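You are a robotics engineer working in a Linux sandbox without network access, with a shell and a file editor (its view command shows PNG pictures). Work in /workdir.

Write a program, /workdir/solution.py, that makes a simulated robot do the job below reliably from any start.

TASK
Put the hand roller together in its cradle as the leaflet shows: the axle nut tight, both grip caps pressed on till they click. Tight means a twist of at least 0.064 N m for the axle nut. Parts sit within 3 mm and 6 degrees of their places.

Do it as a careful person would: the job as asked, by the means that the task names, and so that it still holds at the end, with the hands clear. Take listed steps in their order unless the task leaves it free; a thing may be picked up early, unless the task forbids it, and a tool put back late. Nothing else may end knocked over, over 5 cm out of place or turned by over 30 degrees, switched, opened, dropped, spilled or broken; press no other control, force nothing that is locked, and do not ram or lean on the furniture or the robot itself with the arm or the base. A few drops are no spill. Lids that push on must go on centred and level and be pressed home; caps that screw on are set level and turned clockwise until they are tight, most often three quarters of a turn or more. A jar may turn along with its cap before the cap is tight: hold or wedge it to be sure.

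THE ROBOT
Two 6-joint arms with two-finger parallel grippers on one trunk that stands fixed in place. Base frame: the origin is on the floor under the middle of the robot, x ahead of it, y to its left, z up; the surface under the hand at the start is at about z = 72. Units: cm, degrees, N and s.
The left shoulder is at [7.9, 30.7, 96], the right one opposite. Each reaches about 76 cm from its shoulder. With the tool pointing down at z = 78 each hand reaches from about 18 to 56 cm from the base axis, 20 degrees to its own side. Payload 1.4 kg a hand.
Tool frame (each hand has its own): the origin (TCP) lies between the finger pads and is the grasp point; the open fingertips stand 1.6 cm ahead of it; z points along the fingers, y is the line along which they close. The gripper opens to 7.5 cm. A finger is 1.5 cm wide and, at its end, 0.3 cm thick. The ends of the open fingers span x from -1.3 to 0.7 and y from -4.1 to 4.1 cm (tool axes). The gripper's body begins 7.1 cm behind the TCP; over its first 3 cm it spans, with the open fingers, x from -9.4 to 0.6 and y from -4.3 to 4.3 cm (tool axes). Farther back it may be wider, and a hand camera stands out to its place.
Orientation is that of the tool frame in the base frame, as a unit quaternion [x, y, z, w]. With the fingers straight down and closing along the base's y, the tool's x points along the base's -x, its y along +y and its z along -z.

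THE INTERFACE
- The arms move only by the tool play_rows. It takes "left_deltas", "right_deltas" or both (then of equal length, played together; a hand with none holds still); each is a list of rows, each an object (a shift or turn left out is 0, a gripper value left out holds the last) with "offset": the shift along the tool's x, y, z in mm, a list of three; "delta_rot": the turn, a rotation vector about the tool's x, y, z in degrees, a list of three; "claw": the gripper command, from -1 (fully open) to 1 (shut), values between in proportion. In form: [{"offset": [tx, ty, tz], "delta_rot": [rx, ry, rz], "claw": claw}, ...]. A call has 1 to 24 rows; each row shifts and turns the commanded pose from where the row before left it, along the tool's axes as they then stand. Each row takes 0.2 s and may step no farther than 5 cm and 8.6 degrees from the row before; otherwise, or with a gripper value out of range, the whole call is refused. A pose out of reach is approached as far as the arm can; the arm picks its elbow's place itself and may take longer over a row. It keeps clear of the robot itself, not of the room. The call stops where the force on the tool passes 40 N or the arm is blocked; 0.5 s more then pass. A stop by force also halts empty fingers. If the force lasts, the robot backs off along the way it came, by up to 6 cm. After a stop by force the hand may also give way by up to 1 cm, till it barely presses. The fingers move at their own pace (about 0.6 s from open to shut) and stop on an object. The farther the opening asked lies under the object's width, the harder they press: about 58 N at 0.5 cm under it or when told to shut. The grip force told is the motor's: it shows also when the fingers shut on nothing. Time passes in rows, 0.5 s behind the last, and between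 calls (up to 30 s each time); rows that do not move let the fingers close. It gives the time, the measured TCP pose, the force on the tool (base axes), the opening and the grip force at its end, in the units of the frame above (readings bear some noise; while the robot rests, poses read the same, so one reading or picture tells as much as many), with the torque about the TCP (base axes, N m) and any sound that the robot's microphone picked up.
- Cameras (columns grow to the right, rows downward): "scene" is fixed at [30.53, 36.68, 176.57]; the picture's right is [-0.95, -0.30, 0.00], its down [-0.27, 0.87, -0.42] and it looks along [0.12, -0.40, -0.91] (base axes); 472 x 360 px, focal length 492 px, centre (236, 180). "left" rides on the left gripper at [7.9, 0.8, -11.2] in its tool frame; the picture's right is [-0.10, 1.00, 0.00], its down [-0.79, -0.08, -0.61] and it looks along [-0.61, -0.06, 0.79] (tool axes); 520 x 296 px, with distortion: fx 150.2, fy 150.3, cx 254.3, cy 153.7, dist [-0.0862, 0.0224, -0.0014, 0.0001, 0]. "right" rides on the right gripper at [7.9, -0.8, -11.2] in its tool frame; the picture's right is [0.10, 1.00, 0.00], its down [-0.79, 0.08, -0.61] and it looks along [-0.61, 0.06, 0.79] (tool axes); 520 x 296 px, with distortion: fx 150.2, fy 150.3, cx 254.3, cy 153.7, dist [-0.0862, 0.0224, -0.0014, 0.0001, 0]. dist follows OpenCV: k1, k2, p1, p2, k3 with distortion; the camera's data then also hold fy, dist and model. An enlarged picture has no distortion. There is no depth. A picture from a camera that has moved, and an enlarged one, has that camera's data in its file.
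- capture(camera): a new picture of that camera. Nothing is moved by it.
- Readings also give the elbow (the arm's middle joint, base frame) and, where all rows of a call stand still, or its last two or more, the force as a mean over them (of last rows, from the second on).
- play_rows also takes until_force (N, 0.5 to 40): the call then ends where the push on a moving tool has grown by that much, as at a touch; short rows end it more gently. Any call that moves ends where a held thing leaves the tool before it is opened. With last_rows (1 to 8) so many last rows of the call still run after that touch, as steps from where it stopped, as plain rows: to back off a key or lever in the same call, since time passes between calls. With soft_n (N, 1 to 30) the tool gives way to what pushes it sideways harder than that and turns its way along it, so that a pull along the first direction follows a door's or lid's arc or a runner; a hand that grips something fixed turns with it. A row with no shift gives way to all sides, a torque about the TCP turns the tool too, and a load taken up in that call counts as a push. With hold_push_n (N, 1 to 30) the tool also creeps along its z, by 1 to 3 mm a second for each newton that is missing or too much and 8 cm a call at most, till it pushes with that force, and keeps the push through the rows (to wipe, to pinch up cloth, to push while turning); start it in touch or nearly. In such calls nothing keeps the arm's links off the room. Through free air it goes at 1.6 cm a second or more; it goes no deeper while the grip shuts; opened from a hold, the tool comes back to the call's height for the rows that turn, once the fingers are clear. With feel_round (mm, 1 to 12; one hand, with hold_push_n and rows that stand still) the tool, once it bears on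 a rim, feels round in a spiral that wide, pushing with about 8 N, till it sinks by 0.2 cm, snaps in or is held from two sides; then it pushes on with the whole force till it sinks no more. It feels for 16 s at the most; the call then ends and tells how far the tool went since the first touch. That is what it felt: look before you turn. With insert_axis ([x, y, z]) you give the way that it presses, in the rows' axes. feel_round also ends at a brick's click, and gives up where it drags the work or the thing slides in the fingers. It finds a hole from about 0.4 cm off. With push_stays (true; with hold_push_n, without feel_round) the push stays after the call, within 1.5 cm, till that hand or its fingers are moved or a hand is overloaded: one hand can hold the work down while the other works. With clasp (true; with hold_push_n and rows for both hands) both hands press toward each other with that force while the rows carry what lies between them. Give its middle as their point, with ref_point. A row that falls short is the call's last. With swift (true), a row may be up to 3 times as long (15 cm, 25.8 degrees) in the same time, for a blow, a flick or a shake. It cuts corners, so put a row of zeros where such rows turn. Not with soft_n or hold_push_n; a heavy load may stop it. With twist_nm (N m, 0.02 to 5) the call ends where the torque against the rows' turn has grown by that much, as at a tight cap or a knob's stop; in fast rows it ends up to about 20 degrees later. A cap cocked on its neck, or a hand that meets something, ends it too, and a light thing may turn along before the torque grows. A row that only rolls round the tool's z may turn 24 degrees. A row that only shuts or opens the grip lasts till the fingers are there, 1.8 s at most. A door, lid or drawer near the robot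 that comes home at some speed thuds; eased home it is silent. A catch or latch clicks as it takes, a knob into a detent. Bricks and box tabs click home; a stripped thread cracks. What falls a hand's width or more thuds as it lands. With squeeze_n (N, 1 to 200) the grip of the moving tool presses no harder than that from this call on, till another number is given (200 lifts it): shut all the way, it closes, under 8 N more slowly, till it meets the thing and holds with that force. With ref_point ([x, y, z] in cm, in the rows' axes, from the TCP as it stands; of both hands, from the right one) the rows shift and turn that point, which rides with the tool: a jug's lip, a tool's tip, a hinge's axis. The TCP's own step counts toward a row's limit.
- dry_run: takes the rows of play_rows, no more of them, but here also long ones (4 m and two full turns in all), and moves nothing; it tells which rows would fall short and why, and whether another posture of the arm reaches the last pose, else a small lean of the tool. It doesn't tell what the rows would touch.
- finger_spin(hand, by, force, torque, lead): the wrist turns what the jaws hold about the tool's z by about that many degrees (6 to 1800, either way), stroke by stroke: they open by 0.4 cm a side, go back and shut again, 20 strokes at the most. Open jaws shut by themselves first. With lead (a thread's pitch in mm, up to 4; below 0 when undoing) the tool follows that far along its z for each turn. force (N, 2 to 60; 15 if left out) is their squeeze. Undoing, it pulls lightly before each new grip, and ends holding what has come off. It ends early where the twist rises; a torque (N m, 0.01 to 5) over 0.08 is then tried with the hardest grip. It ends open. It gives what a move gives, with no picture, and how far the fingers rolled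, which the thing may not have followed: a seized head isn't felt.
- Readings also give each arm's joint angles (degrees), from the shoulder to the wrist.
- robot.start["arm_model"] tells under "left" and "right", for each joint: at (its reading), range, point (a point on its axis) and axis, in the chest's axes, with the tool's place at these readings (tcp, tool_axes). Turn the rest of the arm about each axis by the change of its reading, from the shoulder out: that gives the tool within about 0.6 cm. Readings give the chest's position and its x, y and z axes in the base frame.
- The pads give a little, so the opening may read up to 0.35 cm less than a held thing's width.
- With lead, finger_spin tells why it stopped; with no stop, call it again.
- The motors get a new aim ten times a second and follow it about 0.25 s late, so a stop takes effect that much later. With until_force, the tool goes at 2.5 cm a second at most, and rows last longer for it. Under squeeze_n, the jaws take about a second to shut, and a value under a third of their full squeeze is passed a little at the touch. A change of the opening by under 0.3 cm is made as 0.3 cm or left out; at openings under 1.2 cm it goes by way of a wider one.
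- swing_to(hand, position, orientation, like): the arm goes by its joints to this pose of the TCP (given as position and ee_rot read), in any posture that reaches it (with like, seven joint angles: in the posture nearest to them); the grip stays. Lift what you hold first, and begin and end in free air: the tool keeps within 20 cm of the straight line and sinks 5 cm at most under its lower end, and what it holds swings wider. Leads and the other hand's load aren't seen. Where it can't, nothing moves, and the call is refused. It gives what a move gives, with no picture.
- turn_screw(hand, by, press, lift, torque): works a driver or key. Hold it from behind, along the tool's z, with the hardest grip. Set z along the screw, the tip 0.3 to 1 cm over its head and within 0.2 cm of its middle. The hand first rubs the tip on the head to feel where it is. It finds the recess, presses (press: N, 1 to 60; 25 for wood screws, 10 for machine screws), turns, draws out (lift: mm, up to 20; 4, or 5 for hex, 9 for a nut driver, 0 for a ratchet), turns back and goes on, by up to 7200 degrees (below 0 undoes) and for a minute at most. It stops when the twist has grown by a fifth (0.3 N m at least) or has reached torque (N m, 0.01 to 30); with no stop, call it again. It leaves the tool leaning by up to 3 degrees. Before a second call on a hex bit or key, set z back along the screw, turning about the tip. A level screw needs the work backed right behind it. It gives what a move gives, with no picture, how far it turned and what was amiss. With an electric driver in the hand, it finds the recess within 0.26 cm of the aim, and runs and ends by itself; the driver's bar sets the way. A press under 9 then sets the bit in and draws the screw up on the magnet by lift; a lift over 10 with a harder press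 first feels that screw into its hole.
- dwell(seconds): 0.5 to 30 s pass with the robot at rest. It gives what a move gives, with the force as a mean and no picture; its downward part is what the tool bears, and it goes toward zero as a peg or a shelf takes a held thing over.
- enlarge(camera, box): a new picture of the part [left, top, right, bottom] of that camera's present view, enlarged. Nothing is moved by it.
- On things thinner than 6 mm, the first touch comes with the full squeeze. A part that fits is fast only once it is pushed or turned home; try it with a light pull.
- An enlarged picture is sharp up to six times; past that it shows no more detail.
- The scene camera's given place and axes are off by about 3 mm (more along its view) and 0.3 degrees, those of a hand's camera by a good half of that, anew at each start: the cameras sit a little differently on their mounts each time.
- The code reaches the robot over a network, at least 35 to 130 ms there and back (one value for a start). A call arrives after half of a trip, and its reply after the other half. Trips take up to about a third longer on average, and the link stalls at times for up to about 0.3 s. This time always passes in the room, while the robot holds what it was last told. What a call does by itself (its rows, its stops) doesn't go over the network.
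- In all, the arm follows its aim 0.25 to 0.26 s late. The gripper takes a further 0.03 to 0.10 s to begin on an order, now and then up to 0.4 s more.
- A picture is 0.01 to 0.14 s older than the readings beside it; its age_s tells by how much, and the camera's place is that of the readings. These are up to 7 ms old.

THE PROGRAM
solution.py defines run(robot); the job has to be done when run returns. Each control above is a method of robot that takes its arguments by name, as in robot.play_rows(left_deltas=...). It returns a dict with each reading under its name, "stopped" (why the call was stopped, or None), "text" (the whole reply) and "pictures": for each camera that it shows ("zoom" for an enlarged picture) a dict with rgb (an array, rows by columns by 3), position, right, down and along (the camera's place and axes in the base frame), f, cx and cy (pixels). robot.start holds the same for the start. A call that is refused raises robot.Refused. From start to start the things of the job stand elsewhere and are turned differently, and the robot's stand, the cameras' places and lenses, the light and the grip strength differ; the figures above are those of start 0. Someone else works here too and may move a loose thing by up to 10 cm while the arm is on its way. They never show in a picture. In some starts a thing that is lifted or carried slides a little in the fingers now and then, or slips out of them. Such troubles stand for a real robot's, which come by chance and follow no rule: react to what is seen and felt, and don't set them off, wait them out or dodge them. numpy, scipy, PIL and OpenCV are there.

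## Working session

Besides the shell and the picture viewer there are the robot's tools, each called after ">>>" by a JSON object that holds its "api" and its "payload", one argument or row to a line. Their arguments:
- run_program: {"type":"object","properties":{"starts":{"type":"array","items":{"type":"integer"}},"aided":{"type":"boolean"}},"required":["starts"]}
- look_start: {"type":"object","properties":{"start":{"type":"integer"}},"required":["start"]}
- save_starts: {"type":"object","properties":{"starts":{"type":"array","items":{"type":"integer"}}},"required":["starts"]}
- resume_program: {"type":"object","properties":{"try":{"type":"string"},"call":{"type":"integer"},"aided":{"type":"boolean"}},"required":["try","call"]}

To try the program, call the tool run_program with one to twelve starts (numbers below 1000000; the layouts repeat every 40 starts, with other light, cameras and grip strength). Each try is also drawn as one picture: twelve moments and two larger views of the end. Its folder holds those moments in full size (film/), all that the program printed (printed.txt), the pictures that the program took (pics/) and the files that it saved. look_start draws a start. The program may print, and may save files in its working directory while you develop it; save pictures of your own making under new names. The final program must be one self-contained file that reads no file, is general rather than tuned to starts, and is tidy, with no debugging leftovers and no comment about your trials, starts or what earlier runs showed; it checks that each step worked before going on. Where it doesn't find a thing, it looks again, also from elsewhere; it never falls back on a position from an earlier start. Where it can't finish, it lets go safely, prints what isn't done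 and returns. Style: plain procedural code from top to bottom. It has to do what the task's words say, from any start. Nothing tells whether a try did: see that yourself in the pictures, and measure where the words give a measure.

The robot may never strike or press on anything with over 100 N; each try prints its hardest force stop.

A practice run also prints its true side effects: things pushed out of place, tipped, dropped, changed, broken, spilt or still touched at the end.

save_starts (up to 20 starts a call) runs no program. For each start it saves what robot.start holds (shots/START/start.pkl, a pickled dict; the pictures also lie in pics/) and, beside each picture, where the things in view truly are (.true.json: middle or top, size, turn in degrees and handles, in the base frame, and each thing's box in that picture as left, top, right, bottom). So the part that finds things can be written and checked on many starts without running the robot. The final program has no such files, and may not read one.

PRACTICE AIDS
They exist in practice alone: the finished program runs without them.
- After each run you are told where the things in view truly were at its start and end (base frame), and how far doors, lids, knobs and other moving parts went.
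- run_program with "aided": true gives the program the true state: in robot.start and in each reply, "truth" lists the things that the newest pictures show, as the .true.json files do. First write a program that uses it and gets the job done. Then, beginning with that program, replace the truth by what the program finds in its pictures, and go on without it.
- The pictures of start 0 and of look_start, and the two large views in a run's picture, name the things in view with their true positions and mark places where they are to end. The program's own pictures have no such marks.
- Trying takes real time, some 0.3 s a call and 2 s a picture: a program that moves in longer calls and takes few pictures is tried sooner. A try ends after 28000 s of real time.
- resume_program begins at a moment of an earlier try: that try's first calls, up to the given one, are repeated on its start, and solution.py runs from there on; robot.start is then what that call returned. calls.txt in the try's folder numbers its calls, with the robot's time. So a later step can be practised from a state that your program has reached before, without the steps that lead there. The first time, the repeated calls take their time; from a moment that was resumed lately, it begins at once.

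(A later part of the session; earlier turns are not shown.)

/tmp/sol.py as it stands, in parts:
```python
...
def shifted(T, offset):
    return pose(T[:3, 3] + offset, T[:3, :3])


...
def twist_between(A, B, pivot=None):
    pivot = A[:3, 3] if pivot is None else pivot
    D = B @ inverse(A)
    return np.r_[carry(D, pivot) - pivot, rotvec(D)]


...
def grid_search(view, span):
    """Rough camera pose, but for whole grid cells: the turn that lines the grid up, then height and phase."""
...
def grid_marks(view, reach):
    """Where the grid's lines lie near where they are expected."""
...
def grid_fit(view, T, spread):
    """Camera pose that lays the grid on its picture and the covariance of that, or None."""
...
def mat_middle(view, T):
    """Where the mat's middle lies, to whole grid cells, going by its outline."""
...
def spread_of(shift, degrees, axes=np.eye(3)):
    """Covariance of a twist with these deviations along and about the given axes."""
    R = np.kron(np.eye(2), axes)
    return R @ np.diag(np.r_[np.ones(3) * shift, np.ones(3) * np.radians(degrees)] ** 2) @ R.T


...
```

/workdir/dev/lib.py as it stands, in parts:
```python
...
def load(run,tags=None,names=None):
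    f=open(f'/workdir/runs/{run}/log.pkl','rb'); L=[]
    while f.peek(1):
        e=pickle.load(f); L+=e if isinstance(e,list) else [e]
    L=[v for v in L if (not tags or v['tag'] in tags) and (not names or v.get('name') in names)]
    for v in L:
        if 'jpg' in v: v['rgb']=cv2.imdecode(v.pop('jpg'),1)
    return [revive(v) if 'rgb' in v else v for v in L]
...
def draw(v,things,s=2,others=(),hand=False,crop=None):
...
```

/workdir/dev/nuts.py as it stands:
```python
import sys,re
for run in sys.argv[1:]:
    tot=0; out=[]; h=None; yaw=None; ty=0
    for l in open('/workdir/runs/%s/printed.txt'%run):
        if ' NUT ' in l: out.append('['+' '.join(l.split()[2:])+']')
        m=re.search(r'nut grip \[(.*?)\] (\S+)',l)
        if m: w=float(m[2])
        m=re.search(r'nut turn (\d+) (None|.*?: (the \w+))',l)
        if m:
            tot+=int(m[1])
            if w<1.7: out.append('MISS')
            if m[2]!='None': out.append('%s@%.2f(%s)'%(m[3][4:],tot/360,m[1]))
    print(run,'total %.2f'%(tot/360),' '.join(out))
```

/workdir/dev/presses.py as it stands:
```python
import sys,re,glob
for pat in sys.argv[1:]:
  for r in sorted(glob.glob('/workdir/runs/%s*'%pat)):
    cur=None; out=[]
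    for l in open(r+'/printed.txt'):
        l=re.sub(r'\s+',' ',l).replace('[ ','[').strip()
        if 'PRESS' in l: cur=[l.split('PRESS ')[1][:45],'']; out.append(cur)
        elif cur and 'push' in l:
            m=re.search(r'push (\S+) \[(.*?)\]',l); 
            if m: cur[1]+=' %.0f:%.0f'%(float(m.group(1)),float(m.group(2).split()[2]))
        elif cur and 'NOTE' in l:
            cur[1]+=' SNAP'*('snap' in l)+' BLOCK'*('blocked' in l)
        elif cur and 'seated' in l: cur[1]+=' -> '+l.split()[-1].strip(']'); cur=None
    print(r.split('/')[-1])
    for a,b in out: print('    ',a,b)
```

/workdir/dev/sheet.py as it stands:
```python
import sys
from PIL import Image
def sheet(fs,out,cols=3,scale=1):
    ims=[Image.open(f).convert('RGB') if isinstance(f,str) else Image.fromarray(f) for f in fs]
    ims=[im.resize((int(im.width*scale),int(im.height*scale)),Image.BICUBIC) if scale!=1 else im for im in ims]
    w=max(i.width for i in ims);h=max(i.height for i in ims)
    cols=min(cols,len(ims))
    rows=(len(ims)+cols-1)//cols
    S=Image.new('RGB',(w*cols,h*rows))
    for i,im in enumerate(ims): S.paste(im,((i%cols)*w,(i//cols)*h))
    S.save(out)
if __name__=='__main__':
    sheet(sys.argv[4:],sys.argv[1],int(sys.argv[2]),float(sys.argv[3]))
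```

>>> {"api": "run_program", "payload": {
  "starts": [12,9,43,15,16,18,19,48]
}}

```text
start 12: the program ran to its end; ended at 1470 s after 1136 calls; force stops 0; side effects: none; picture: runs/045_start12/film.png
truly, at the start (base frame, cm): nylon bush middle [51.3, 26.0, 73.3], turned -37.0 degrees; roller core middle [45.5, 31.3, 76.1], turned -170.0 degrees; rubber sleeve middle [38.0, 6.2, 76.1], turned -142.0 degrees; nylon bush middle [56.0, 27.0, 73.3], turned 90.0 degrees; wooden grip middle [40.5, -16.5, 73.7], turned 86.0 degrees; side arm middle [45.8, -1.4, 74.3], turned -16.0 degrees; axle nut middle [45.3, 5.0, 73.1], turned -149.0 degrees; grip cap middle [48.4, -14.7, 73.2], turned 143.0 degrees; grip cap middle [35.2, -18.9, 72.6], turned 157.0 degrees; project board middle [52.5, 3.0, 74.3], turned -90.0 degrees; roller frame middle [58.0, 1.3, 77.7], turned -90.0 degrees
truly, at the end (base frame, cm): roller core middle [58.1, 9.0, 77.1], turned 170.0 degrees; rubber sleeve middle [58.1, 9.1, 77.1], turned -136.0 degrees; nylon bush middle [58.1, 9.0, 80.5], turned 69.0 degrees; wooden grip middle [58.1, -2.2, 77.1], turned 90.0 degrees; side arm middle [58.1, 1.2, 79.9], turned -90.0 degrees; axle nut middle [58.1, 9.0, 82.2], turned 165.0 degrees; grip cap middle [58.1, 1.2, 79.2], turned 149.0 degrees; grip cap middle [58.1, -5.6, 79.2], turned 169.0 degrees
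02  0.14]
The roller is together, its nut tight and both caps clicked on.
REAL 2506 CPU 74 MEM 353

start 9: the program ran to its end; ended at 2360 s after 1950 calls; force stops 0; side effects: none; picture: runs/045_start9/film.png
truly, at the start (base frame, cm): nylon bush middle [43.1, 13.8, 73.3], turned 16.0 degrees; roller core middle [43.9, 8.6, 76.1], turned 133.0 degrees; rubber sleeve middle [44.8, -1.1, 76.1], turned -47.0 degrees; nylon bush middle [61.0, 22.0, 73.3], turned 90.0 degrees; wooden grip middle [58.7, -35.7, 73.7], turned -30.0 degrees; side arm middle [53.2, -3.2, 74.5], turned -110.0 degrees; axle nut middle [50.2, -37.0, 73.1], turned 177.0 degrees; grip cap middle [43.0, -29.0, 73.2], turned -45.0 degrees; grip cap middle [46.5, -24.7, 73.2], turned 88.0 degrees
truly, at the end (base frame, cm): nylon bush middle [63.1, 4.0, 73.6], turned 6.0 degrees; roller core middle [63.1, 4.0, 77.1], turned 141.0 degrees; rubber sleeve middle [63.2, 4.0, 77.1], turned -36.0 degrees; nylon bush middle [63.1, 4.0, 80.5], turned 85.0 degrees; wooden grip middle [63.0, -7.2, 77.1], turned 90.0 degrees; side arm middle [63.0, -3.7, 79.9], turned -90.0 degrees; axle nut middle [63.1, 4.0, 82.2], turned -54.0 degrees; grip cap middle [63.0, -10.6, 79.2], turned -50.0 degrees; grip cap middle [63.0, -3.8, 79.2], turned 96.0 degrees
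3  0.18]
The roller is together, its nut tight and both caps clicked on.
REAL 4165 CPU 105 MEM 366

start 43: the program ran to its end; ended at 2238 s after 1770 calls; force stops 0; side effects: none; picture: runs/045_start43/film.png
truly, at the start (base frame, cm): nylon bush middle [51.4, 35.0, 73.3], turned 178.0 degrees; roller core middle [54.2, 22.2, 76.1], turned -168.0 degrees; rubber sleeve middle [54.8, -1.3, 76.1], turned -109.0 degrees; nylon bush middle [61.0, 27.0, 73.3], turned 90.0 degrees; wooden grip middle [52.6, -32.4, 73.7], turned 135.0 degrees; side arm middle [41.9, 8.2, 74.3], turned 94.0 degrees; axle nut middle [46.5, -10.2, 73.1], turned 50.0 degrees; project board middle [57.5, 3.0, 74.3], turned -90.0 degrees; roller frame middle [63.0, 1.3, 77.7], turned -90.0 degrees
truly, at the end (base frame, cm): nylon bush middle [63.1, 8.9, 73.6], turned 153.0 degrees; rubber sleeve middle [63.1, 9.0, 77.1], turned -96.0 degrees; nylon bush middle [63.1, 9.0, 80.5], turned 86.0 degrees; wooden grip middle [63.1, -2.2, 77.1], turned -90.0 degrees; side arm middle [63.1, 1.2, 79.9], turned -90.0 degrees; axle nut middle [63.0, 8.9, 82.2], turned 70.0 degrees; grip cap middle [63.0, 1.1, 79.2], turned 34.0 degrees; grip cap middle [63.0, -5.7, 79.2], turned 134.0 degrees
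2  0.  ]
The roller is together, its nut tight and both caps clicked on.
REAL 3876 CPU 100 MEM 371

start 15: the program ran to its end; ended at 1426 s after 1141 calls; force stops 0; side effects: none; picture: runs/045_start15/film.png
truly, at the start (base frame, cm): nylon bush middle [39.8, -14.8, 73.3], turned -109.0 degrees; roller core middle [26.6, -6.6, 76.1], turned -87.0 degrees; rubber sleeve middle [45.7, 32.3, 76.1], turned -128.0 degrees; nylon bush middle [46.0, 22.0, 73.3], turned 90.0 degrees; wooden grip middle [46.0, -26.0, 73.7], turned -82.0 degrees; side arm middle [39.0, 9.8, 74.3], turned -91.0 degrees; axle nut middle [41.3, -34.3, 73.1], turned -154.0 degrees; grip cap middle [41.1, -29.4, 73.2], turned 144.0 degrees; grip cap middle [28.2, 2.8, 73.2], turned 40.0 degrees; project board middle [42.5, -2.0, 74.3], turned -90.0 degrees; roller frame middle [48.0, -3.7, 77.7], turned -90.0 degrees
truly, at the end (base frame, cm): nylon bush middle [48.1, 4.0, 73.6], turned -99.0 degrees; roller core middle [48.1, 4.0, 77.1], turned -51.0 degrees; rubber sleeve middle [48.2, 4.0, 77.1], turned -149.0 degrees; nylon bush middle [48.1, 4.0, 80.5], turned -33.0 degrees; wooden grip middle [48.0, -7.2, 77.1], turned 90.0 degrees; side arm middle [48.1, -3.7, 79.9], turned -90.0 degrees; axle nut middle [48.1, 4.0, 82.2], turned -118.0 degrees; grip cap middle [48.1, -10.6, 79.2], turned -137.0 degrees; grip cap middle [48.1, -3.8, 79.2], turned -111.0 degrees
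.02 0.11]
The roller is together, its nut tight and both caps clicked on.
REAL 2290 CPU 74 MEM 356

start 16: the program ran to its end; ended at 1661 s after 1306 calls; force stops 0; side effects: none; picture: runs/045_start16/film.png
truly, at the start (base frame, cm): nylon bush middle [45.9, 36.3, 73.3], turned 146.0 degrees; roller core middle [51.1, 2.1, 76.1], turned -176.0 degrees; rubber sleeve middle [39.4, 27.5, 76.1], turned 159.0 degrees; nylon bush middle [56.0, 32.0, 73.3], turned 90.0 degrees; wooden grip middle [52.5, -16.9, 73.7], turned 37.0 degrees; side arm middle [51.9, 14.4, 74.3], turned -80.0 degrees; axle nut middle [37.5, 6.8, 73.1], turned 119.0 degrees; grip cap middle [39.7, -22.6, 73.2], turned 138.0 degrees; project board middle [52.5, 8.0, 74.3], turned -90.0 degrees; roller frame middle [58.0, 6.3, 77.7], turned -90.0 degrees
truly, at the end (base frame, cm): nylon bush middle [58.1, 13.9, 73.6], turned 109.0 degrees; rubber sleeve middle [58.1, 13.9, 77.1], turned 145.0 degrees; nylon bush middle [58.1, 13.9, 80.5], turned 76.0 degrees; wooden grip middle [58.1, 2.8, 77.1], turned 90.0 degrees; side arm middle [58.1, 6.2, 79.9], turned -90.0 degrees; axle nut middle [58.1, 13.9, 82.2], turned 136.0 degrees; grip cap middle [58.1, -0.7, 79.2], turned 128.0 degrees; grip cap middle [58.1, 6.1, 79.2], turned 179.0 degrees
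    0.12]
The roller is together, its nut tight and both caps clicked on.
REAL 2908 CPU 90 MEM 371

start 18: the program ran to its end; ended at 1488 s after 1152 calls; force stops 0; side effects: none; picture: runs/045_start18/film.png
truly, at the start (base frame, cm): nylon bush middle [36.8, 0.4, 73.3], turned -113.0 degrees; roller core middle [50.1, 36.5, 76.1], turned 146.0 degrees; rubber sleeve middle [40.9, 39.5, 76.1], turned -21.0 degrees; nylon bush middle [56.0, 32.0, 73.3], turned 90.0 degrees; wooden grip middle [46.3, -27.1, 73.7], turned -133.0 degrees; side arm middle [46.4, 16.0, 74.3], turned 117.0 degrees; axle nut middle [38.1, -12.7, 73.1], turned 143.0 degrees; grip cap middle [38.6, 5.9, 73.2], turned 176.0 degrees; project board middle [52.5, 8.0, 74.3], turned -90.0 degrees; roller frame middle [58.0, 6.3, 77.7], turned -90.0 degrees
truly, at the end (base frame, cm): nylon bush middle [58.0, 14.0, 73.6], turned -98.0 degrees; roller core middle [58.0, 14.0, 77.1], turned 118.0 degrees; rubber sleeve middle [58.0, 14.0, 77.1], turned -65.0 degrees; nylon bush middle [58.0, 14.0, 80.5], turned 80.0 degrees; wooden grip middle [58.1, 2.9, 77.1], turned 90.0 degrees; side arm middle [58.0, 6.3, 79.9], turned -90.0 degrees; axle nut middle [58.0, 14.0, 82.2], turned -156.0 degrees; grip cap middle [58.1, -0.6, 79.2], turned -167.0 degrees; grip cap middle [58.0, 6.2, 79.2], turned 144.0 degrees
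02  0.08]
The roller is together, its nut tight and both caps clicked on.
REAL 2644 CPU 79 MEM 353

start 19: the program ran to its end; ended at 1463 s after 1110 calls; force stops 0; side effects: none; picture: runs/045_start19/film.png
truly, at the start (base frame, cm): nylon bush middle [36.1, -2.5, 73.3], turned 41.0 degrees; roller core middle [46.2, 34.0, 76.1], turned 113.0 degrees; rubber sleeve middle [39.7, 14.3, 76.1], turned 88.0 degrees; nylon bush middle [56.0, 27.0, 73.3], turned 90.0 degrees; wooden grip middle [39.7, -15.6, 73.7], turned 125.0 degrees; side arm middle [51.0, 10.4, 74.3], turned -87.0 degrees; axle nut middle [49.1, 4.1, 73.1], turned 60.0 degrees; grip cap middle [50.4, -5.0, 73.2], turned 132.0 degrees; grip cap middle [36.7, 2.5, 73.2], turned -165.0 degrees; project board middle [52.5, 3.0, 74.3], turned -90.0 degrees; roller frame middle [58.0, 1.3, 77.7], turned -90.0 degrees
truly, at the end (base frame, cm): nylon bush middle [58.1, 9.0, 73.6], turned 69.0 degrees; roller core middle [58.1, 9.0, 77.1], turned 90.0 degrees; rubber sleeve middle [58.1, 9.0, 77.1], turned 88.0 degrees; nylon bush middle [58.1, 9.0, 80.5], turned 68.0 degrees; wooden grip middle [58.0, -2.2, 77.1], turned 90.0 degrees; side arm middle [58.0, 1.2, 79.9], turned -90.0 degrees; axle nut middle [58.1, 9.0, 82.2], turned 69.0 degrees; grip cap middle [58.1, 1.2, 79.2], turned 131.0 degrees; grip cap middle [58.1, -5.6, 79.2], turned -175.0 degrees
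02  0.06]
The roller is together, its nut tight and both caps clicked on.
REAL 2690 CPU 70 MEM 353

start 48: the program ran to its end; ended at 24 s after 18 calls; force stops 0; side effects: none; picture: runs/045_start48/film.png
truly, at the start (base frame, cm): nylon bush middle [59.6, -21.6, 73.3], turned -117.0 degrees; roller core middle [55.2, 27.2, 76.1], turned -179.0 degrees; rubber sleeve middle [55.9, 11.3, 76.1], turned 177.0 degrees; nylon bush middle [61.0, 17.0, 73.3], turned 90.0 degrees; wooden grip middle [45.1, -21.9, 73.7], turned -30.0 degrees; side arm middle [50.1, -6.8, 75.1], turned 13.0 degrees; axle nut middle [40.4, 8.2, 72.9], turned -49.0 degrees; project board middle [57.5, -7.0, 74.3], turned -90.0 degrees; roller frame middle [63.0, -8.7, 77.7], turned -90.0 degrees
truly, at the end (base frame, cm): nylon bush middle [59.6, -21.6, 73.3], turned -117.0 degrees; roller core middle [55.2, 27.2, 76.1], turned -179.0 degrees; rubber sleeve middle [55.9, 11.3, 76.1], turned 177.0 degrees; nylon bush middle [61.0, 17.0, 73.3], turned 90.0 degrees; wooden grip middle [45.1, -21.9, 73.7], turned -30.0 degrees; side arm middle [50.1, -6.8, 75.1], turned 13.0 degrees; axle nut middle [40.4, 8.2, 72.9], turned -49.0 degrees; grip cap middle [49.2, -38.9, 73.2], turned 65.0 degrees; grip cap middle [54.1, -17.5, 73.2], turned -165.0 degrees; project board middle [57.5, -7.0, 74.3], turned -90.0 degrees; roller frame middle [63.0, -8.7, 77.7], turned -90.0 degrees
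one: lower bush, core, sleeve, upper bush, grip, arm, nut, near cap, far cap
REAL 21 CPU 5 MEM 144
```

```bash
cd /workdir; grep -v '^ *$' runs/045_start48/printed.txt | cut -c1-200 | head -30; ls runs/045_start48/pics | head -20; tail -8 runs/045_start48/calls.txt | cut -c1-200
```

```text
    5 sight left [38. 22. 20.] [ 56.07 -10.07   0.  ]
    7 sight left [44.   17.93 16.  ] [57.33 -7.72  0.  ]
   10 sight left [39.33 32.28 16.  ] None
   12 sight left [44.   30.28 16.  ] None
   15 sight left [44.   36.28 16.  ] None
   17 sight left [41.33 24.28 16.  ] None
Giving up: the mat cannot be seen
Not done: lower bush, core, sleeve, upper bush, grip, arm, nut, near cap, far cap
REAL 21 CPU 5 MEM 144
000_left.json
000_left.png
000_right.json
000_right.png
000_scene.json
000_scene.png
003_zoom.json
003_zoom.png
005_zoom.json
005_zoom.png
008_zoom.json
008_zoom.png
010_zoom.json
010_zoom.png
013_zoom.json
013_zoom.png
015_zoom.json
015_zoom.png
017_zoom.json
017_zoom.png
11 12.4 s enlarge
12 14.6 s play_rows
13 14.7 s enlarge
14 17.1 s play_rows
15 17.2 s enlarge
16 19.6 s dwell
17 20.8 s play_rows
18 24.4 s play_rows
```

```bash
cd /workdir; for s in 12 9 43 15 16 18 19; do echo "== $s: surprise $(grep -c surprise runs/045_start$s/printed.txt) unfixed $(grep -c UNFIXED runs/045_start$s/printed.txt) ahead $(grep -c AHEAD runs/045_start$s/printed.txt) caught $(grep -c 'caught at' runs/045_start$s/printed.txt)"; grep -E "Trying|NOTE" runs/045_start$s/printed.txt | grep -v "torque grew" | cut -c1-150; python3 dev/nuts.py 045_start$s; done
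```

```text
== 12: surprise 8 unfixed 0 ahead 0 caught 2
Trying again: the sleeve has shifted too far in the fingers
 1317 NOTE 1016 heard: snap
 1443 NOTE 1115 heard: snap
045_start12 total 6.47 [left 37.50 40 -85 0.67] torque@6.25(125) torque@6.25(0)
== 9: surprise 25 unfixed 1 ahead 1 caught 23
  635 NOTE 564 stopped in row 15 (left hand): the held thing left the tool; the commanded pose is now the measured one
Trying again: the left hand did not get there (stopped in row 15 (left hand): the held thing left the tool; the commanded pose is now the measured one
Trying again: the arm does not go on
 1850 NOTE 1509 stopped in row 15 (left hand): the held thing left the tool; the commanded pose is now the measured one
 1890 NOTE 1538 stopped in row 9 (left hand): the held thing left the tool; the commanded pose is now the measured one
 1915 NOTE 1556 stopped in row 9 (left hand): the held thing left the tool; the commanded pose is now the measured one
 2088 NOTE 1706 heard: snap
 2282 NOTE 1892 stopped in row 22 (right hand): the arm was blocked (hand on something outside); the commanded pose is now the measured one
 2334 NOTE 1930 heard: snap
045_start9 total 6.11 [left 45.00 20 -65 0.63] torque@2.26(50) held@5.75(65) torque@5.76(5) held@5.99(40) torque@6.01(10) held@6.11(35)
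== 43: surprise 6 unfixed 0 ahead 2 caught 11
 1377 NOTE 1081 left hand out of reach, approached as far as the arm can: row 1 (row 1: the arm can't take that pose from this posture; short by 0.0 c
 1388 NOTE 1088 left hand out of reach, approached as far as the arm can: row 1 (row 1: the arm can't take that pose from this posture; short by 0.0 c
 1399 NOTE 1094 left hand out of reach, approached as far as the arm can: row 1 (row 1: the arm can't take that pose from this posture; short by 0.0 c
 1509 NOTE 1202 heard: snap
 1688 NOTE 1363 stopped in row 22 (right hand): the arm was blocked (hand on something outside); the commanded pose is now the measured one
 1814 NOTE 1450 stopped in row 9 (right hand): the arm was blocked (hand on something outside); the commanded pose is now the measured one
Trying again: the far cap is not down on its seat
 2015 NOTE 1598 stopped in row 22 (right hand): the arm was blocked (hand on something outside); the commanded pose is now the measured one
Trying again: the far cap is not down on its seat
 2084 NOTE 1663 stopped in row 9 (right hand): the arm was blocked (hand on something outside); the commanded pose is now the measured one
 2138 NOTE 1701 stopped in row 9 (right hand): the arm was blocked (hand on something outside); the commanded pose is now the measured one
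 2202 NOTE 1747 heard: snap
045_start43 total 6.57 [left 45.00 30 -70 0.63] torque@0.78(80) torque@4.51(45)
== 15: surprise 4 unfixed 0 ahead 0 caught 2
 1297 NOTE 1017 heard: snap
 1401 NOTE 1121 heard: snap
045_start15 total 6.24 [left 15.00 40 -100 0.62] torque@0.39(0) torque@1.78(80) torque@6.08(30) torque@6.11(10) torque@6.22(0) torque@6.24(5)
== 16: surprise 2 unfixed 0 ahead 0 caught 8
 1245 NOTE 907 stopped in row 4 (left hand): the held thing left the tool; the commanded pose is now the measured one
 1487 NOTE 1154 heard: snap
 1634 NOTE 1285 heard: snap
045_start16 total 6.15 [left 30.00 45 -80 0.63] torque@5.90(125) held@5.93(10)
== 18: surprise 8 unfixed 0 ahead 0 caught 0
 1352 NOTE 1036 heard: snap
 1460 NOTE 1130 heard: snap
045_start18 total 5.93 [left 22.50 45 -80 0.67] torque@5.93(10) torque@5.93(0) torque@5.93(0) torque@5.93(0)
== 19: surprise 1 unfixed 0 ahead 0 caught 2
 1321 NOTE 991 heard: snap
 1436 NOTE 1090 heard: snap
045_start19 total 6.69 [left 37.50 40 -85 0.67] torque@6.36(0) torque@6.69(0)
```

```bash
cd /workdir; python3 - <<'E'
import cv2,numpy as np,glob
f=sorted(glob.glob('runs/045_start48/pics/0*_zoom.png'))[1:]
ims=[cv2.imread(x) for x in f]
cv2.imwrite('pics/a.png',np.vstack([np.hstack([cv2.resize(i,(624,355)) for i in ims[k:k+3]]) for k in (0,3)]))
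E
sed -n '/^def make_view/,/^def [a-z_]*(.*/p' src/c_grid.py; sed -n '/^def grid_search/,/^def learn_from/p' src/c_grid.py
```

```text
def make_view(picture, T):
    image = picture["rgb"].astype(np.float32)
    red, green, blue = cv2.split(cv2.GaussianBlur(image, (0, 0), 1.2) + 4)
    teal = ((green - red) / (green + red) > 0.07) & (blue > red)
    inner = cv2.erode(teal.astype(np.uint8), np.ones((7, 7), np.uint8), borderValue=0).astype(np.float32)
    light = np.log(image @ np.float32([0.45, 0.3, 0.25]) + 10)
    blur = max(1.0, picture["f"] / 400)
    ridge = cv2.GaussianBlur(light, (0, 0), 0.9 * blur) - cv2.GaussianBlur(light, (0, 0), 2.4 * blur)
    return dict(rgb=picture["rgb"], T=T, f=picture["f"], centre=np.array([picture["cx"], picture["cy"]]) - 0.5,
                teal=teal, inner=inner, ridge=np.clip(ridge, -0.05, 0.05) * inner)


def snap(hand, zoom, aim=None):
def grid_search(view, span):
    """Rough camera pose, but for whole grid cells: the turn that lines the grid up, then height and phase."""
    rows, columns = np.nonzero(view["inner"])
    if len(rows) < 1500:
        return None
    weight, d = view["ridge"][rows, columns], rays(view, np.c_[columns, rows])
    keep = np.nonzero((weight > np.percentile(weight, 80)) & (unit(d)[:, 2] < -0.3))[0]
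    if len(keep) < 300:
        return None
    keep = keep[::max(1, len(keep) // 6000)]
    weight, d = weight[keep], d[keep]
    steps, yaws = (np.radians(np.arange(-limit, limit + 0.01, 0.4)) for limit in (span, 2 * span))
    sharpness = np.zeros((2, len(yaws), len(steps)))
    for i, yaw in enumerate(yaws):
        turned = d @ rot(UP * yaw).T
        for axis in (0, 1):
            for j, tilt in enumerate(steps):
                bins = np.arctan2(turned[:, axis], -turned @ rot(np.eye(3)[axis] * tilt)[2]) * view["f"] / 1.5
                counts = np.bincount((bins - bins.min()).astype(int), weight)
                sharpness[axis, i, j] = np.sum((counts - gaussian_filter1d(counts, 3)) ** 2)
    i = np.argmax(sharpness.max(2).sum(0))
    R = rot([*steps[sharpness[:, i].argmax(1)], 0]) @ rot(UP * yaws[i])
    T, d = twisted(view["T"], np.r_[0, 0, 0, rotvec(R)], view["tool"][:3, 3]), d @ R.T
    options = []
    for rise in np.arange(-2, 2.01, 0.08):
        hits = T[:2, 3] - d[:, :2] * (T[2, 3] + rise) / d[:, 2:] - [1.5, 0]
        folds = [gaussian_filter1d(np.bincount((h % 2 * 20).astype(int) % 40, weight, 40), 1, mode="wrap") for h in hits.T]
        options.append((sum(f.max() for f in folds), [1 - ((f.argmax() + 0.5) / 20 + 1) % 2 for f in folds] + [rise]))
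    return shifted(T, max(options)[1])


def grid_marks(view, reach):
    """Where the grid's lines lie near where they are expected."""
    shown = in_picture(view, GRID_MIDDLES)
    points, ways = GRID_MIDDLES[shown], GRID_WAYS[shown]
    if len(points) < 8:
        return None
    J = pixel_motion(view, points)
    along = np.einsum("nij,nj->ni", J, ways)
    normals = unit(along[:, ::-1] * [-1, 1])
    spacing = 2 * np.abs(np.einsum("ni,nij,nj->n", normals, J, np.cross(ways, UP)))
    offsets = np.arange(-np.ceil(reach) - 1, np.ceil(reach) + 1.01, 0.5)
    track = project(view, points[:, None] + np.linspace(-0.85, 0.85, 25)[:, None] * ways[:, None])
    band = (track[:, None] + offsets[:, None, None] * normals[:, None, None]).reshape(len(points), -1, 2)
    profile, cover = (sample(view[k], band).reshape(len(points), len(offsets), -1).mean(2) for k in ("ridge", "inner"))
    profile[np.abs(offsets) > np.maximum(0.4 * spacing, 1.6)[:, None]] = -1
    n, k = np.arange(len(points)), np.clip(profile.argmax(1), 1, len(offsets) - 2)
    a, b, c = profile[n, k - 1], profile[n, k], profile[n, k + 1]
    good = (b >= np.maximum(a, c)) & (np.minimum(a, c) > -1) & (b > 0.002) & (cover[n, k] > 0.6) & (spacing > 6)
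    found = project(view, points) + normals * (offsets[k] + 0.25 * (a - c) / np.minimum(a - 2 * b + c, -1e-9))[:, None]
    weight = np.clip(b / 0.012, 0, 1) ** 2 * np.clip(np.linalg.norm(along, axis=1) / 15, 0, 1)
    expected = np.sum((cover[:, len(offsets) // 2] > 0.6) & (spacing > 6))
    return points[good], normals[good], found[good], weight[good], expected


def grid_fit(view, T, spread):
    """Camera pose that lays the grid on its picture and the covariance of that, or None."""
    pivot, start, scale = view["tool"][:3, 3], T, max(1.0, view["f"] / 300)
    prior = np.linalg.inv(spread)
    for reach in (7, 4, 2, 1.5):
        marks = grid_marks(dict(view, T=T), reach * scale)
        if marks is None or len(marks[0]) < 12:
            return None
        points, normals, found, weight, expected = marks
        for k in range(4):
            posed = dict(view, T=T)
            miss = np.sum((found - project(posed, points)) * normals, 1) / scale
            g = np.einsum("ni,nij->nj", normals, pixel_motion(posed, points)) / scale
            A = -np.c_[g, np.cross(points - pivot, g)]
            w = weight / 0.35 ** 2 / (1 + (miss / max(reach / (2 + k), 0.4)) ** 2) ** 2
            H = A.T @ (A * w[:, None])
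            T = twisted(T, np.linalg.solve(H + prior, A.T @ (w * miss) - prior @ twist_between(start, T, pivot)), pivot)
    hits = np.sum(np.abs(miss) < 0.6)
    if hits < max(12, 0.5 * expected):
        return None
    return T, np.linalg.inv(H + prior / 100)


def learn_from(view, fit):
```

View /workdir/pics/a.png

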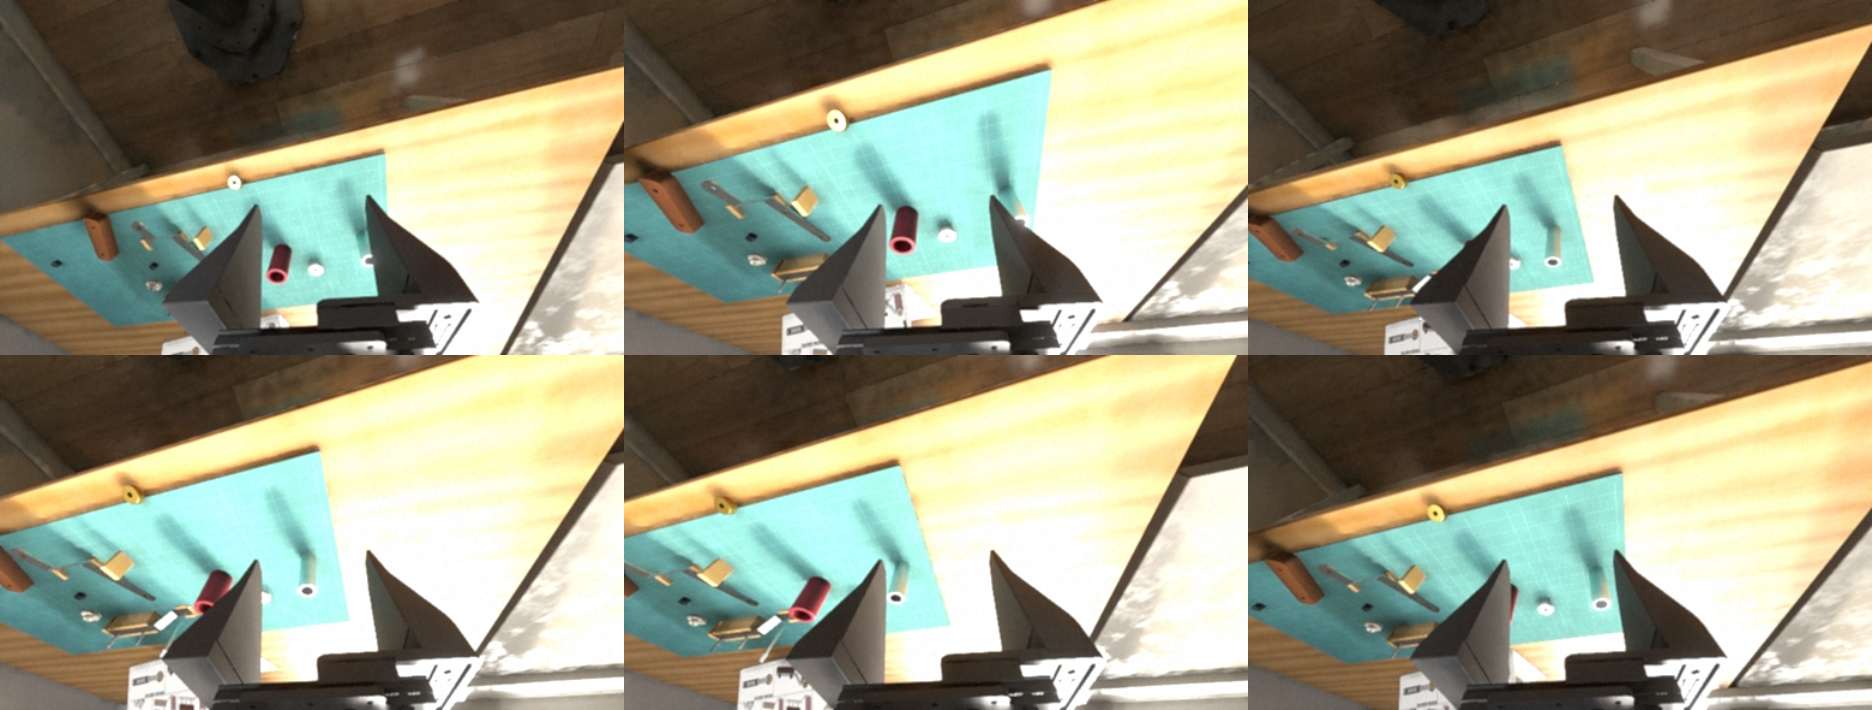

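```bash
cd /workdir; cat > /tmp/t2.py <<'E'
import sys; sys.path.insert(0,'/workdir/dev')
from lib import *
world['origin']=np.array([0,0,72.6])
for run in sys.argv[1:]:
  for v in load(run,['sight']):
    r=grid_search(v,8.8)
    if r is None: print('no rough'); continue
    m=np.r_[mat_middle(v,r),0]; T=shifted(r,-m)
    mk=grid_marks(dict(v,T=T),4); f=grid_fit(v,T,spread_of(1.0,2.0))
    print(run,v['hand'],twist_between(v['T'],r,v['tool'][:3,3])*[1,1,1,57,57,57],m,'marks',len(mk[0]),'exp',mk[4],'w %.2f'%np.median(mk[3]),f and twist_between(T,f[0],v['tool'][:3,3]-m)*[1,1,1,57,57,57])
E
python3 /tmp/t2.py 045_start48 045_start43 039_start8
```

```text
045_start48 left [-0.52  0.23 -1.36 -4.34  4.46 -8.75] [ 56. -12.   0.] marks 240 exp 309 w 0.18 [-0.61 -0.58  1.46  2.31 -0.12  0.97]
045_start48 left [ 0.67 -0.28  0.08  0.09  4.4  -7.95] [58. -8.  0.] marks 370 exp 437 w 0.18 [-0.21 -0.   -0.16  0.01 -0.73  0.12]
045_start48 left [ 0.47 -0.83 -1.2  -1.75 -3.32 -8.35] [60. -8.  0.] marks 140 exp 216 w 0.22 None
045_start48 left [ 0.77 -0.38  1.44 -0.38 -6.01 -7.95] [62. -8.  0.] marks 183 exp 323 w 0.14 None
045_start48 left [-0.07 -0.12  0.32 -1.31 -4.08 -7.95] [60. -8.  0.] marks 155 exp 276 w 0.12 None
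045_start48 left [ 0.08 -0.57  2.   -1.26  6.3  -8.35] [58. -8.  0.] marks 250 exp 373 w 0.23 None
045_start43 left [ 0.02 -0.82  0.32 -2.52  6.32 -2.38] [56.  2.  0.] marks 249 exp 422 w 0.17 None
045_start43 left [ 0.62 -0.97  0.32 -1.21  0.77 -1.99] [58.  2.  0.] marks 499 exp 589 w 0.18 [-0.07  0.1  -0.22 -0.26 -0.47 -0.02]
045_start43 left [ 0.33  0.87  0.   -1.56 -1.62 -2.39] [58.  4.  0.] marks 227 exp 296 w 0.14 [ 0.23 -0.07 -0.08 -0.18  0.69  0.12]
045_start43 right [ 0.17 -0.62  0.08  2.89 -5.11 -2.39] [58.  2.  0.] marks 352 exp 423 w 0.21 [ 0.15  0.05  0.06 -0.08  0.4   0.09]
045_start43 right [ 0.32 -0.98  0.32  3.28 -5.51 -1.99] [58.  2.  0.] marks 381 exp 450 w 0.30 [ 0.2   0.1   0.14 -0.29  0.71 -0.05]
039_start8 left [ 0.98 -0.02  0.08 -2.72  4.6  -7.95] [58. -8.  0.] marks 295 exp 333 w 0.21 [-0.45 -0.51 -0.01  1.07 -1.04  0.51]
039_start8 left [ 0.72 -0.23 -0.16 -0.31  4.37 -7.95] [58. -8.  0.] marks 373 exp 425 w 0.26 [-0.26 -0.13  0.03  0.32 -0.75  0.21]
039_start8 right [-0.52  0.73  1.36 -0.06  1.19 -5.57] [58. -2.  0.] marks 326 exp 484 w 0.16 None
039_start8 right [ 0.17 -0.58  0.16 -0.02  0.4  -6.37] [58. -8.  0.] marks 353 exp 431 w 0.23 [ 0.19 -0.22 -0.07  0.51  0.6   0.14]
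```

```bash
cd /workdir; awk '$1>1560' runs/045_start43/printed.txt | grep -E "PRESS|push|NOTE|seated|lined|Trying|PLAN" | cut -c1-150 | head -90
```

```text
 1584 lined up [0.04 0.02]
 1607 lined up [0.04 0.07]
 1636 seated far cap [0.91 0.91 0.92 0.34 0.3  0.44 0.44 0.18 0.18 0.  ] [0.   0.   0.13]
 1636 PRESS far cap right [ 0.66  0.24 -0.71] 24
 1669 lined up [0.04 0.11]
 1680    push 4.00 [-1.4 -1.   4.3] [ 2.4   1.84 -4.19  0.43 -0.8   0.25]
 1682    push 8.00 [-5.6 -2.5  6.7] [ 4.34  1.04 -8.27  0.53 -0.89  0.04]
 1688 NOTE 1363 stopped in row 22 (right hand): the arm was blocked (hand on something outside); the commanded pose is now the measured one
 1688    push 12.00 [ 3.4  1.9 -2.1] [15.28  9.59 -2.02  2.39 -3.82  0.51]
 1709 seated far cap [0.92 0.92 0.93 0.35 0.34 0.46 0.45 0.23 0.17 0.  ] [-0.08 -0.05  0.12]
 1709 PRESS far cap right [ 0.66  0.24 -0.71] 28
 1736 lined up [0.02 0.1 ]
 1746    push 4.00 [1.3 0.3 2.9] [ 4.51  1.26 -3.15  0.22 -1.17  0.01]
 1748    push 8.00 [1.6 0.6 6.1] [ 6.24  1.48 -5.29  0.38 -1.61 -0.2 ]
 1753    push 12.00 [1.  0.8 5.8] [ 8.18  3.42 -7.55  0.85 -1.83 -0.01]
 1758    push 16.00 [4.8 1.7 4.6] [ 9.67  4.47 -9.3   1.02 -2.16  0.04]
 1781 seated far cap [0.91 0.91 0.92 0.33 0.33 0.4  0.4  0.15 0.16 0.  ] [-0.08 -0.03  0.13]
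 1781 PRESS far cap right [ 0.66  0.24 -0.71] 32
 1803 lined up [0.08 0.14]
 1811    push 4.00 [-1.7 -0.7  3.6] [ 4.15  2.51 -1.68  0.46 -0.91 -0.11]
 1814 NOTE 1450 stopped in row 9 (right hand): the arm was blocked (hand on something outside); the commanded pose is now the measured one
 1814    push 8.00 [ 2.2  0.1 -0.4] [15.55  7.    0.31  1.65 -3.56 -0.25]
 1836 seated far cap [0.91 0.91 0.91 0.33 0.32 0.39 0.39 0.15 0.17 0.  ] [-0.09 -0.03  0.14]
Trying again: the far cap is not down on its seat
 1845 seated far cap [0.91 0.92 0.91 0.34 0.31 0.39 0.39 0.11 0.21 0.  ] [-0.08 -0.04  0.13]
 1850 seated far cap [0.92 0.93 0.93 0.35 0.35 0.4  0.4  0.18 0.22 0.  ] [-0.09 -0.04  0.16]
 1850 PRESS far cap right [ 0.66  0.24 -0.71] 24
 1871 lined up [0.03 0.18]
 1880    push 4.00 [-1.4 -1.2  4.2] [ 3.86  1.75 -2.86  0.51 -1.    0.14]
 1882    push 8.00 [2.7 1.  6.1] [ 6.91  2.35 -7.38  0.86 -1.56  0.14]
 1887    push 12.00 [11.6  5.4  3.2] [ 9.04  4.19 -8.56  0.95 -1.69  0.3 ]
 1911 seated far cap [0.91 0.9  0.9  0.35 0.32 0.39 0.4  0.12 0.18 0.  ] [-0.06 -0.04  0.12]
 1911 PRESS far cap right [ 0.66  0.24 -0.71] 28
 1934 lined up [0.05 0.01]
 1942    push 4.00 [1.2 0.5 3.7] [ 5.47  1.87 -1.91  0.62 -1.39  0.06]
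 1944    push 8.00 [ 0.4 -0.7  6.2] [ 7.43  3.42 -6.08  0.81 -1.62  0.01]
 1950    push 12.00 [12.6  6.6  4. ] [11.84  3.92 -9.67  1.25 -2.38 -0.12]
 1973 seated far cap [0.92 0.92 0.92 0.33 0.32 0.37 0.37 0.14 0.19 0.  ] [-0.08 -0.03  0.13]
 1973 PRESS far cap right [ 0.66  0.24 -0.71] 32
 1994 lined up [0.05 0.22]
 2002    push 4.00 [0.9 0.9 2.8] [ 2.52  1.73 -2.99  0.27 -0.8  -0.31]
 2005    push 8.00 [ 0.9 -1.2  6.2] [ 4.    3.05 -6.14  0.65 -1.09 -0.18]
 2010    push 12.00 [11.6  5.3  2.7] [ 7.4   4.25 -9.03  1.13 -1.85 -0.41]
 2015 NOTE 1598 stopped in row 22 (right hand): the arm was blocked (hand on something outside); the commanded pose is now the measured one
 2015    push 16.00 [ 1.1  0.5 -1.4] [17.66 10.67 -4.33  2.33 -4.43 -0.28]
 2037 seated far cap [0.9  0.9  0.9  0.33 0.32 0.4  0.4  0.14 0.14 0.  ] [-0.05 -0.04  0.13]
Trying again: the far cap is not down on its seat
 2046 seated far cap [0.9  0.9  0.91 0.31 0.31 0.41 0.41 0.15 0.2  0.  ] [-0.07 -0.04  0.14]
 2051 seated far cap [0.92 0.92 0.92 0.38 0.35 0.43 0.44 0.14 0.19 0.  ] [-0.11 -0.04  0.17]
 2051 PRESS far cap right [ 0.66  0.24 -0.71] 24
 2073 lined up [0.05 0.08]
 2081    push 4.00 [-2.1 -0.6  4.8] [ 2.04  0.56 -1.63  0.21 -0.54  0.04]
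 2084 NOTE 1663 stopped in row 9 (right hand): the arm was blocked (hand on something outside); the commanded pose is now the measured one
 2084    push 8.00 [ 2.3  1.4 -1.1] [13.29  5.43  1.49  1.65 -3.4  -0.02]
 2105 seated far cap [0.92 0.92 0.92 0.34 0.32 0.42 0.41 0.18 0.18 0.  ] [-0.13 -0.04  0.17]
 2105 PRESS far cap right [ 0.66  0.24 -0.71] 28
 2127 lined up [0.02 0.02]
 2135    push 4.00 [-0.2 -0.7  3. ] [ 4.87  2.85 -3.76  0.59 -0.99 -0.07]
 2138 NOTE 1701 stopped in row 9 (right hand): the arm was blocked (hand on something outside); the commanded pose is now the measured one
 2138    push 8.00 [ 2.4  1.2 -1.6] [15.77  7.68 -0.47  1.85 -3.67 -0.05]
 2159 seated far cap [0.88 0.89 0.89 0.34 0.33 0.39 0.4  0.14 0.16 0.  ] [-0.08 -0.03  0.13]
 2159 PRESS far cap right [ 0.66  0.24 -0.71] 32
 2185 lined up [0.05 0.1 ]
 2195    push 4.00 [-6.  -2.5  7.7] [-1.   0.5 -0.8  0.   0.   0. ]
 2197    push 8.00 [-4.1 -1.6 12.1] [-2.03 -0.33 -2.06 -0.09  0.5  -0.02]
 2202 NOTE 1747 heard: snap
 2202    push 12.00 [ 4.5  2.3 11.7] [-2.27 -1.64 -2.48 -0.03  0.65 -0.25]
 2225 seated far cap [0.95 0.94 0.32 0.33 0.36 0.36 0.3  0.18 0.19 0.  ] [-0.04 -0.02  0.  ]
```

```bash
cd /workdir; awk '($1>1636 && $1<1683) || ($1>2180 && $1<2198)' runs/045_start43/printed.txt | cut -c1-110; python3 dev/presses.py 045_start43 045_start9 045_start16 2>&1 | cut -c1-220 | head -30; cat > /tmp/v3.py <<'E'
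import sys; sys.path.insert(0,'/workdir/dev')
from lib import *
ims=[]
for v in load('045_start43',['line']):
    if v['time']>1640:
        T=v['things']['far cap']['T']; im=draw(v,[('cap',T)],s=3,others=[],crop=(380,300))
        cv2.putText(im,'%.0f'%v['time'],(3,14),0,0.6,(255,255,0)); ims.append(im)
print(len(ims)); sheet(ims[-15:],'/workdir/pics/a.png',5)
E
python3 /tmp/v3.py
```

```text
 1655    low 2.36 lag 0.00 [-0.98  1.93] [-0.8  0.   0.6] 0.00
 1656    low 1.69 lag 0.00 [-0.79  1.68] [-13.7  -6.8   1. ] 0.00
 1657    low 1.33 lag 0.24 [-0.31  2.21] [-2.2 -1.4  0.9] 0.00
 1658    low 0.76 lag 0.27 [-0.26  1.84] [-0.6 -0.4  0.9] 0.00
 1669 lined up [0.04 0.11]
 1670    low 0.44 lag -0.26 [-0.1  -0.27] [0.9 0.7 0. ] 0.00
 1671    low 0.44 lag -0.06 [-0.09 -0.08] [ 0.4  0.1 -0.2] 0.00
 1672    low 0.42 lag 0.12 [0.65 0.64] [-5.2 -3.5  0.1] 0.00
 1672    low 0.44 lag 0.35 [0.83 0.62] [1.2 0.4 1.4] 0.00
 1673    low 0.22 lag 0.30 [0.73 0.6 ] [4.2 1.4 0.3] 0.00
 1674    low 0.03 lag 0.30 [1.15 0.6 ] [11.8  5.2  0.3] 0.00
 1675    low -0.05 lag 0.30 [1.18 0.73] [-1.4 -1.3  1. ] 0.00
 1676    low -0.04 lag 0.51 [1.39 0.74] [-0.1 -0.4  1. ] 0.00
 1676    low -0.07 lag 0.68 [2.4  1.78] [-2.3 -1.6  1.7] 0.00
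 1677    low 0.00 lag 0.95 [3.36 2.56] [6.9 2.2 1. ] 0.00
 1680    push 4.00 [-1.4 -1.   4.3] [ 2.4   1.84 -4.19  0.43 -0.8   0.25]
 1682    push 8.00 [-5.6 -2.5  6.7] [ 4.34  1.04 -8.27  0.53 -0.89  0.04]
 2181    low 0.66 lag 0.11 [-0.4   1.42] [-11.4  -6.3   2.4] 0.00
 2185 lined up [0.05 0.1 ]
 2186    low 0.35 lag -0.35 [ 0.45 -0.25] [-3.9 -2.6  1.2] 0.00
 2187    low 0.17 lag 0.00 [-0.02 -0.4 ] [-14.1  -6.2   1. ] 0.00
 2188    low 0.12 lag 0.15 [ 0.04 -0.47] [-1.5  0.  -0.3] 0.00
 2188    low -0.09 lag 0.14 [ 0.03 -0.32] [-1.8 -0.8  1. ] 0.00
 2189    low -0.01 lag 0.42 [ 0.78 -0.22] [ 9.8  5.2 -0.3] 0.00
 2190    low -0.11 lag 0.30 [ 0.84 -0.17] [-0.8  0.6  1.7] 0.00
 2191    low -0.12 lag 0.49 [1.26 0.05] [-4.8 -2.6  2. ] 0.00
 2192    low -0.12 lag 0.68 [1.62 0.03] [ 0.8 -0.2  3.9] 0.00
 2193    low -0.17 lag 0.84 [1.64 0.01] [-8.8 -4.3  4.5] 0.00
 2195    push 4.00 [-6.  -2.5  7.7] [-1.   0.5 -0.8  0.   0.   0. ]
 2197    push 8.00 [-4.1 -1.6 12.1] [-2.03 -0.33 -2.06 -0.09  0.5  -0.02]
045_start43
     upper bush left [0.57 -0.21 -0.79] 20  4:5 8:9 12:7 16:8 20:8 -> -0.02
     near cap left [0.53 -0.3 -0.79] 24  4:3 8:8 SNAP 12:7 -> 0.03
     far cap right [0.66 0.24 -0.71] 24  4:4 8:7 BLOCK 12:-2 -> 0.12
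     far cap right [0.66 0.24 -0.71] 28  4:3 8:6 12:6 16:5 -> 0.13
     far cap right [0.66 0.24 -0.71] 32  4:4 BLOCK 8:-0 -> 0.14
     far cap right [0.66 0.24 -0.71] 24  4:4 8:6 12:3 -> 0.12
     far cap right [0.66 0.24 -0.71] 28  4:4 8:6 12:4 -> 0.13
     far cap right [0.66 0.24 -0.71] 32  4:3 8:6 12:3 BLOCK 16:-1 -> 0.13
     far cap right [0.66 0.24 -0.71] 24  4:5 BLOCK 8:-1 -> 0.17
     far cap right [0.66 0.24 -0.71] 28  4:3 BLOCK 8:-2 -> 0.13
     far cap right [0.66 0.24 -0.71] 32  4:8 8:12 SNAP 12:12 -> 
045_start9
     upper bush left [0.57 -0.21 -0.79] 20  4:5 8:8 12:8 16:6 20:7 -> -0.01
     near cap left [0.61 -0.35 -0.71] 24  4:4 8:9 12:8 SNAP 16:8 -> 0.04
     far cap right [0.57 0.21 -0.79] 24  4:3 -> 0.27
     far cap right [0.66 0.24 -0.71] 28  4:5 8:8 12:7 BLOCK 16:0 -> 0.29
     far cap right [0.66 0.24 -0.71] 32  4:4 8:6 12:3 16:6 20:4 SNAP 24:0 -> 0.18
045_start16
     upper bush left [0.36 -0.13 -0.92] 20  4:7 8:10 12:11 16:10 20:11 -> 
     near cap left [0.47 -0.17 -0.87] 24  4:6 8:11 SNAP 12:9 -> 0.03
     far cap left [0.53 -0.3 -0.79] 24  4:7 8:11 12:11 16:5 20:3 -> 0.23
     far cap left [0.53 -0.3 -0.79] 28  4:6 8:12 SNAP 12:11 -> 0.12
9
```

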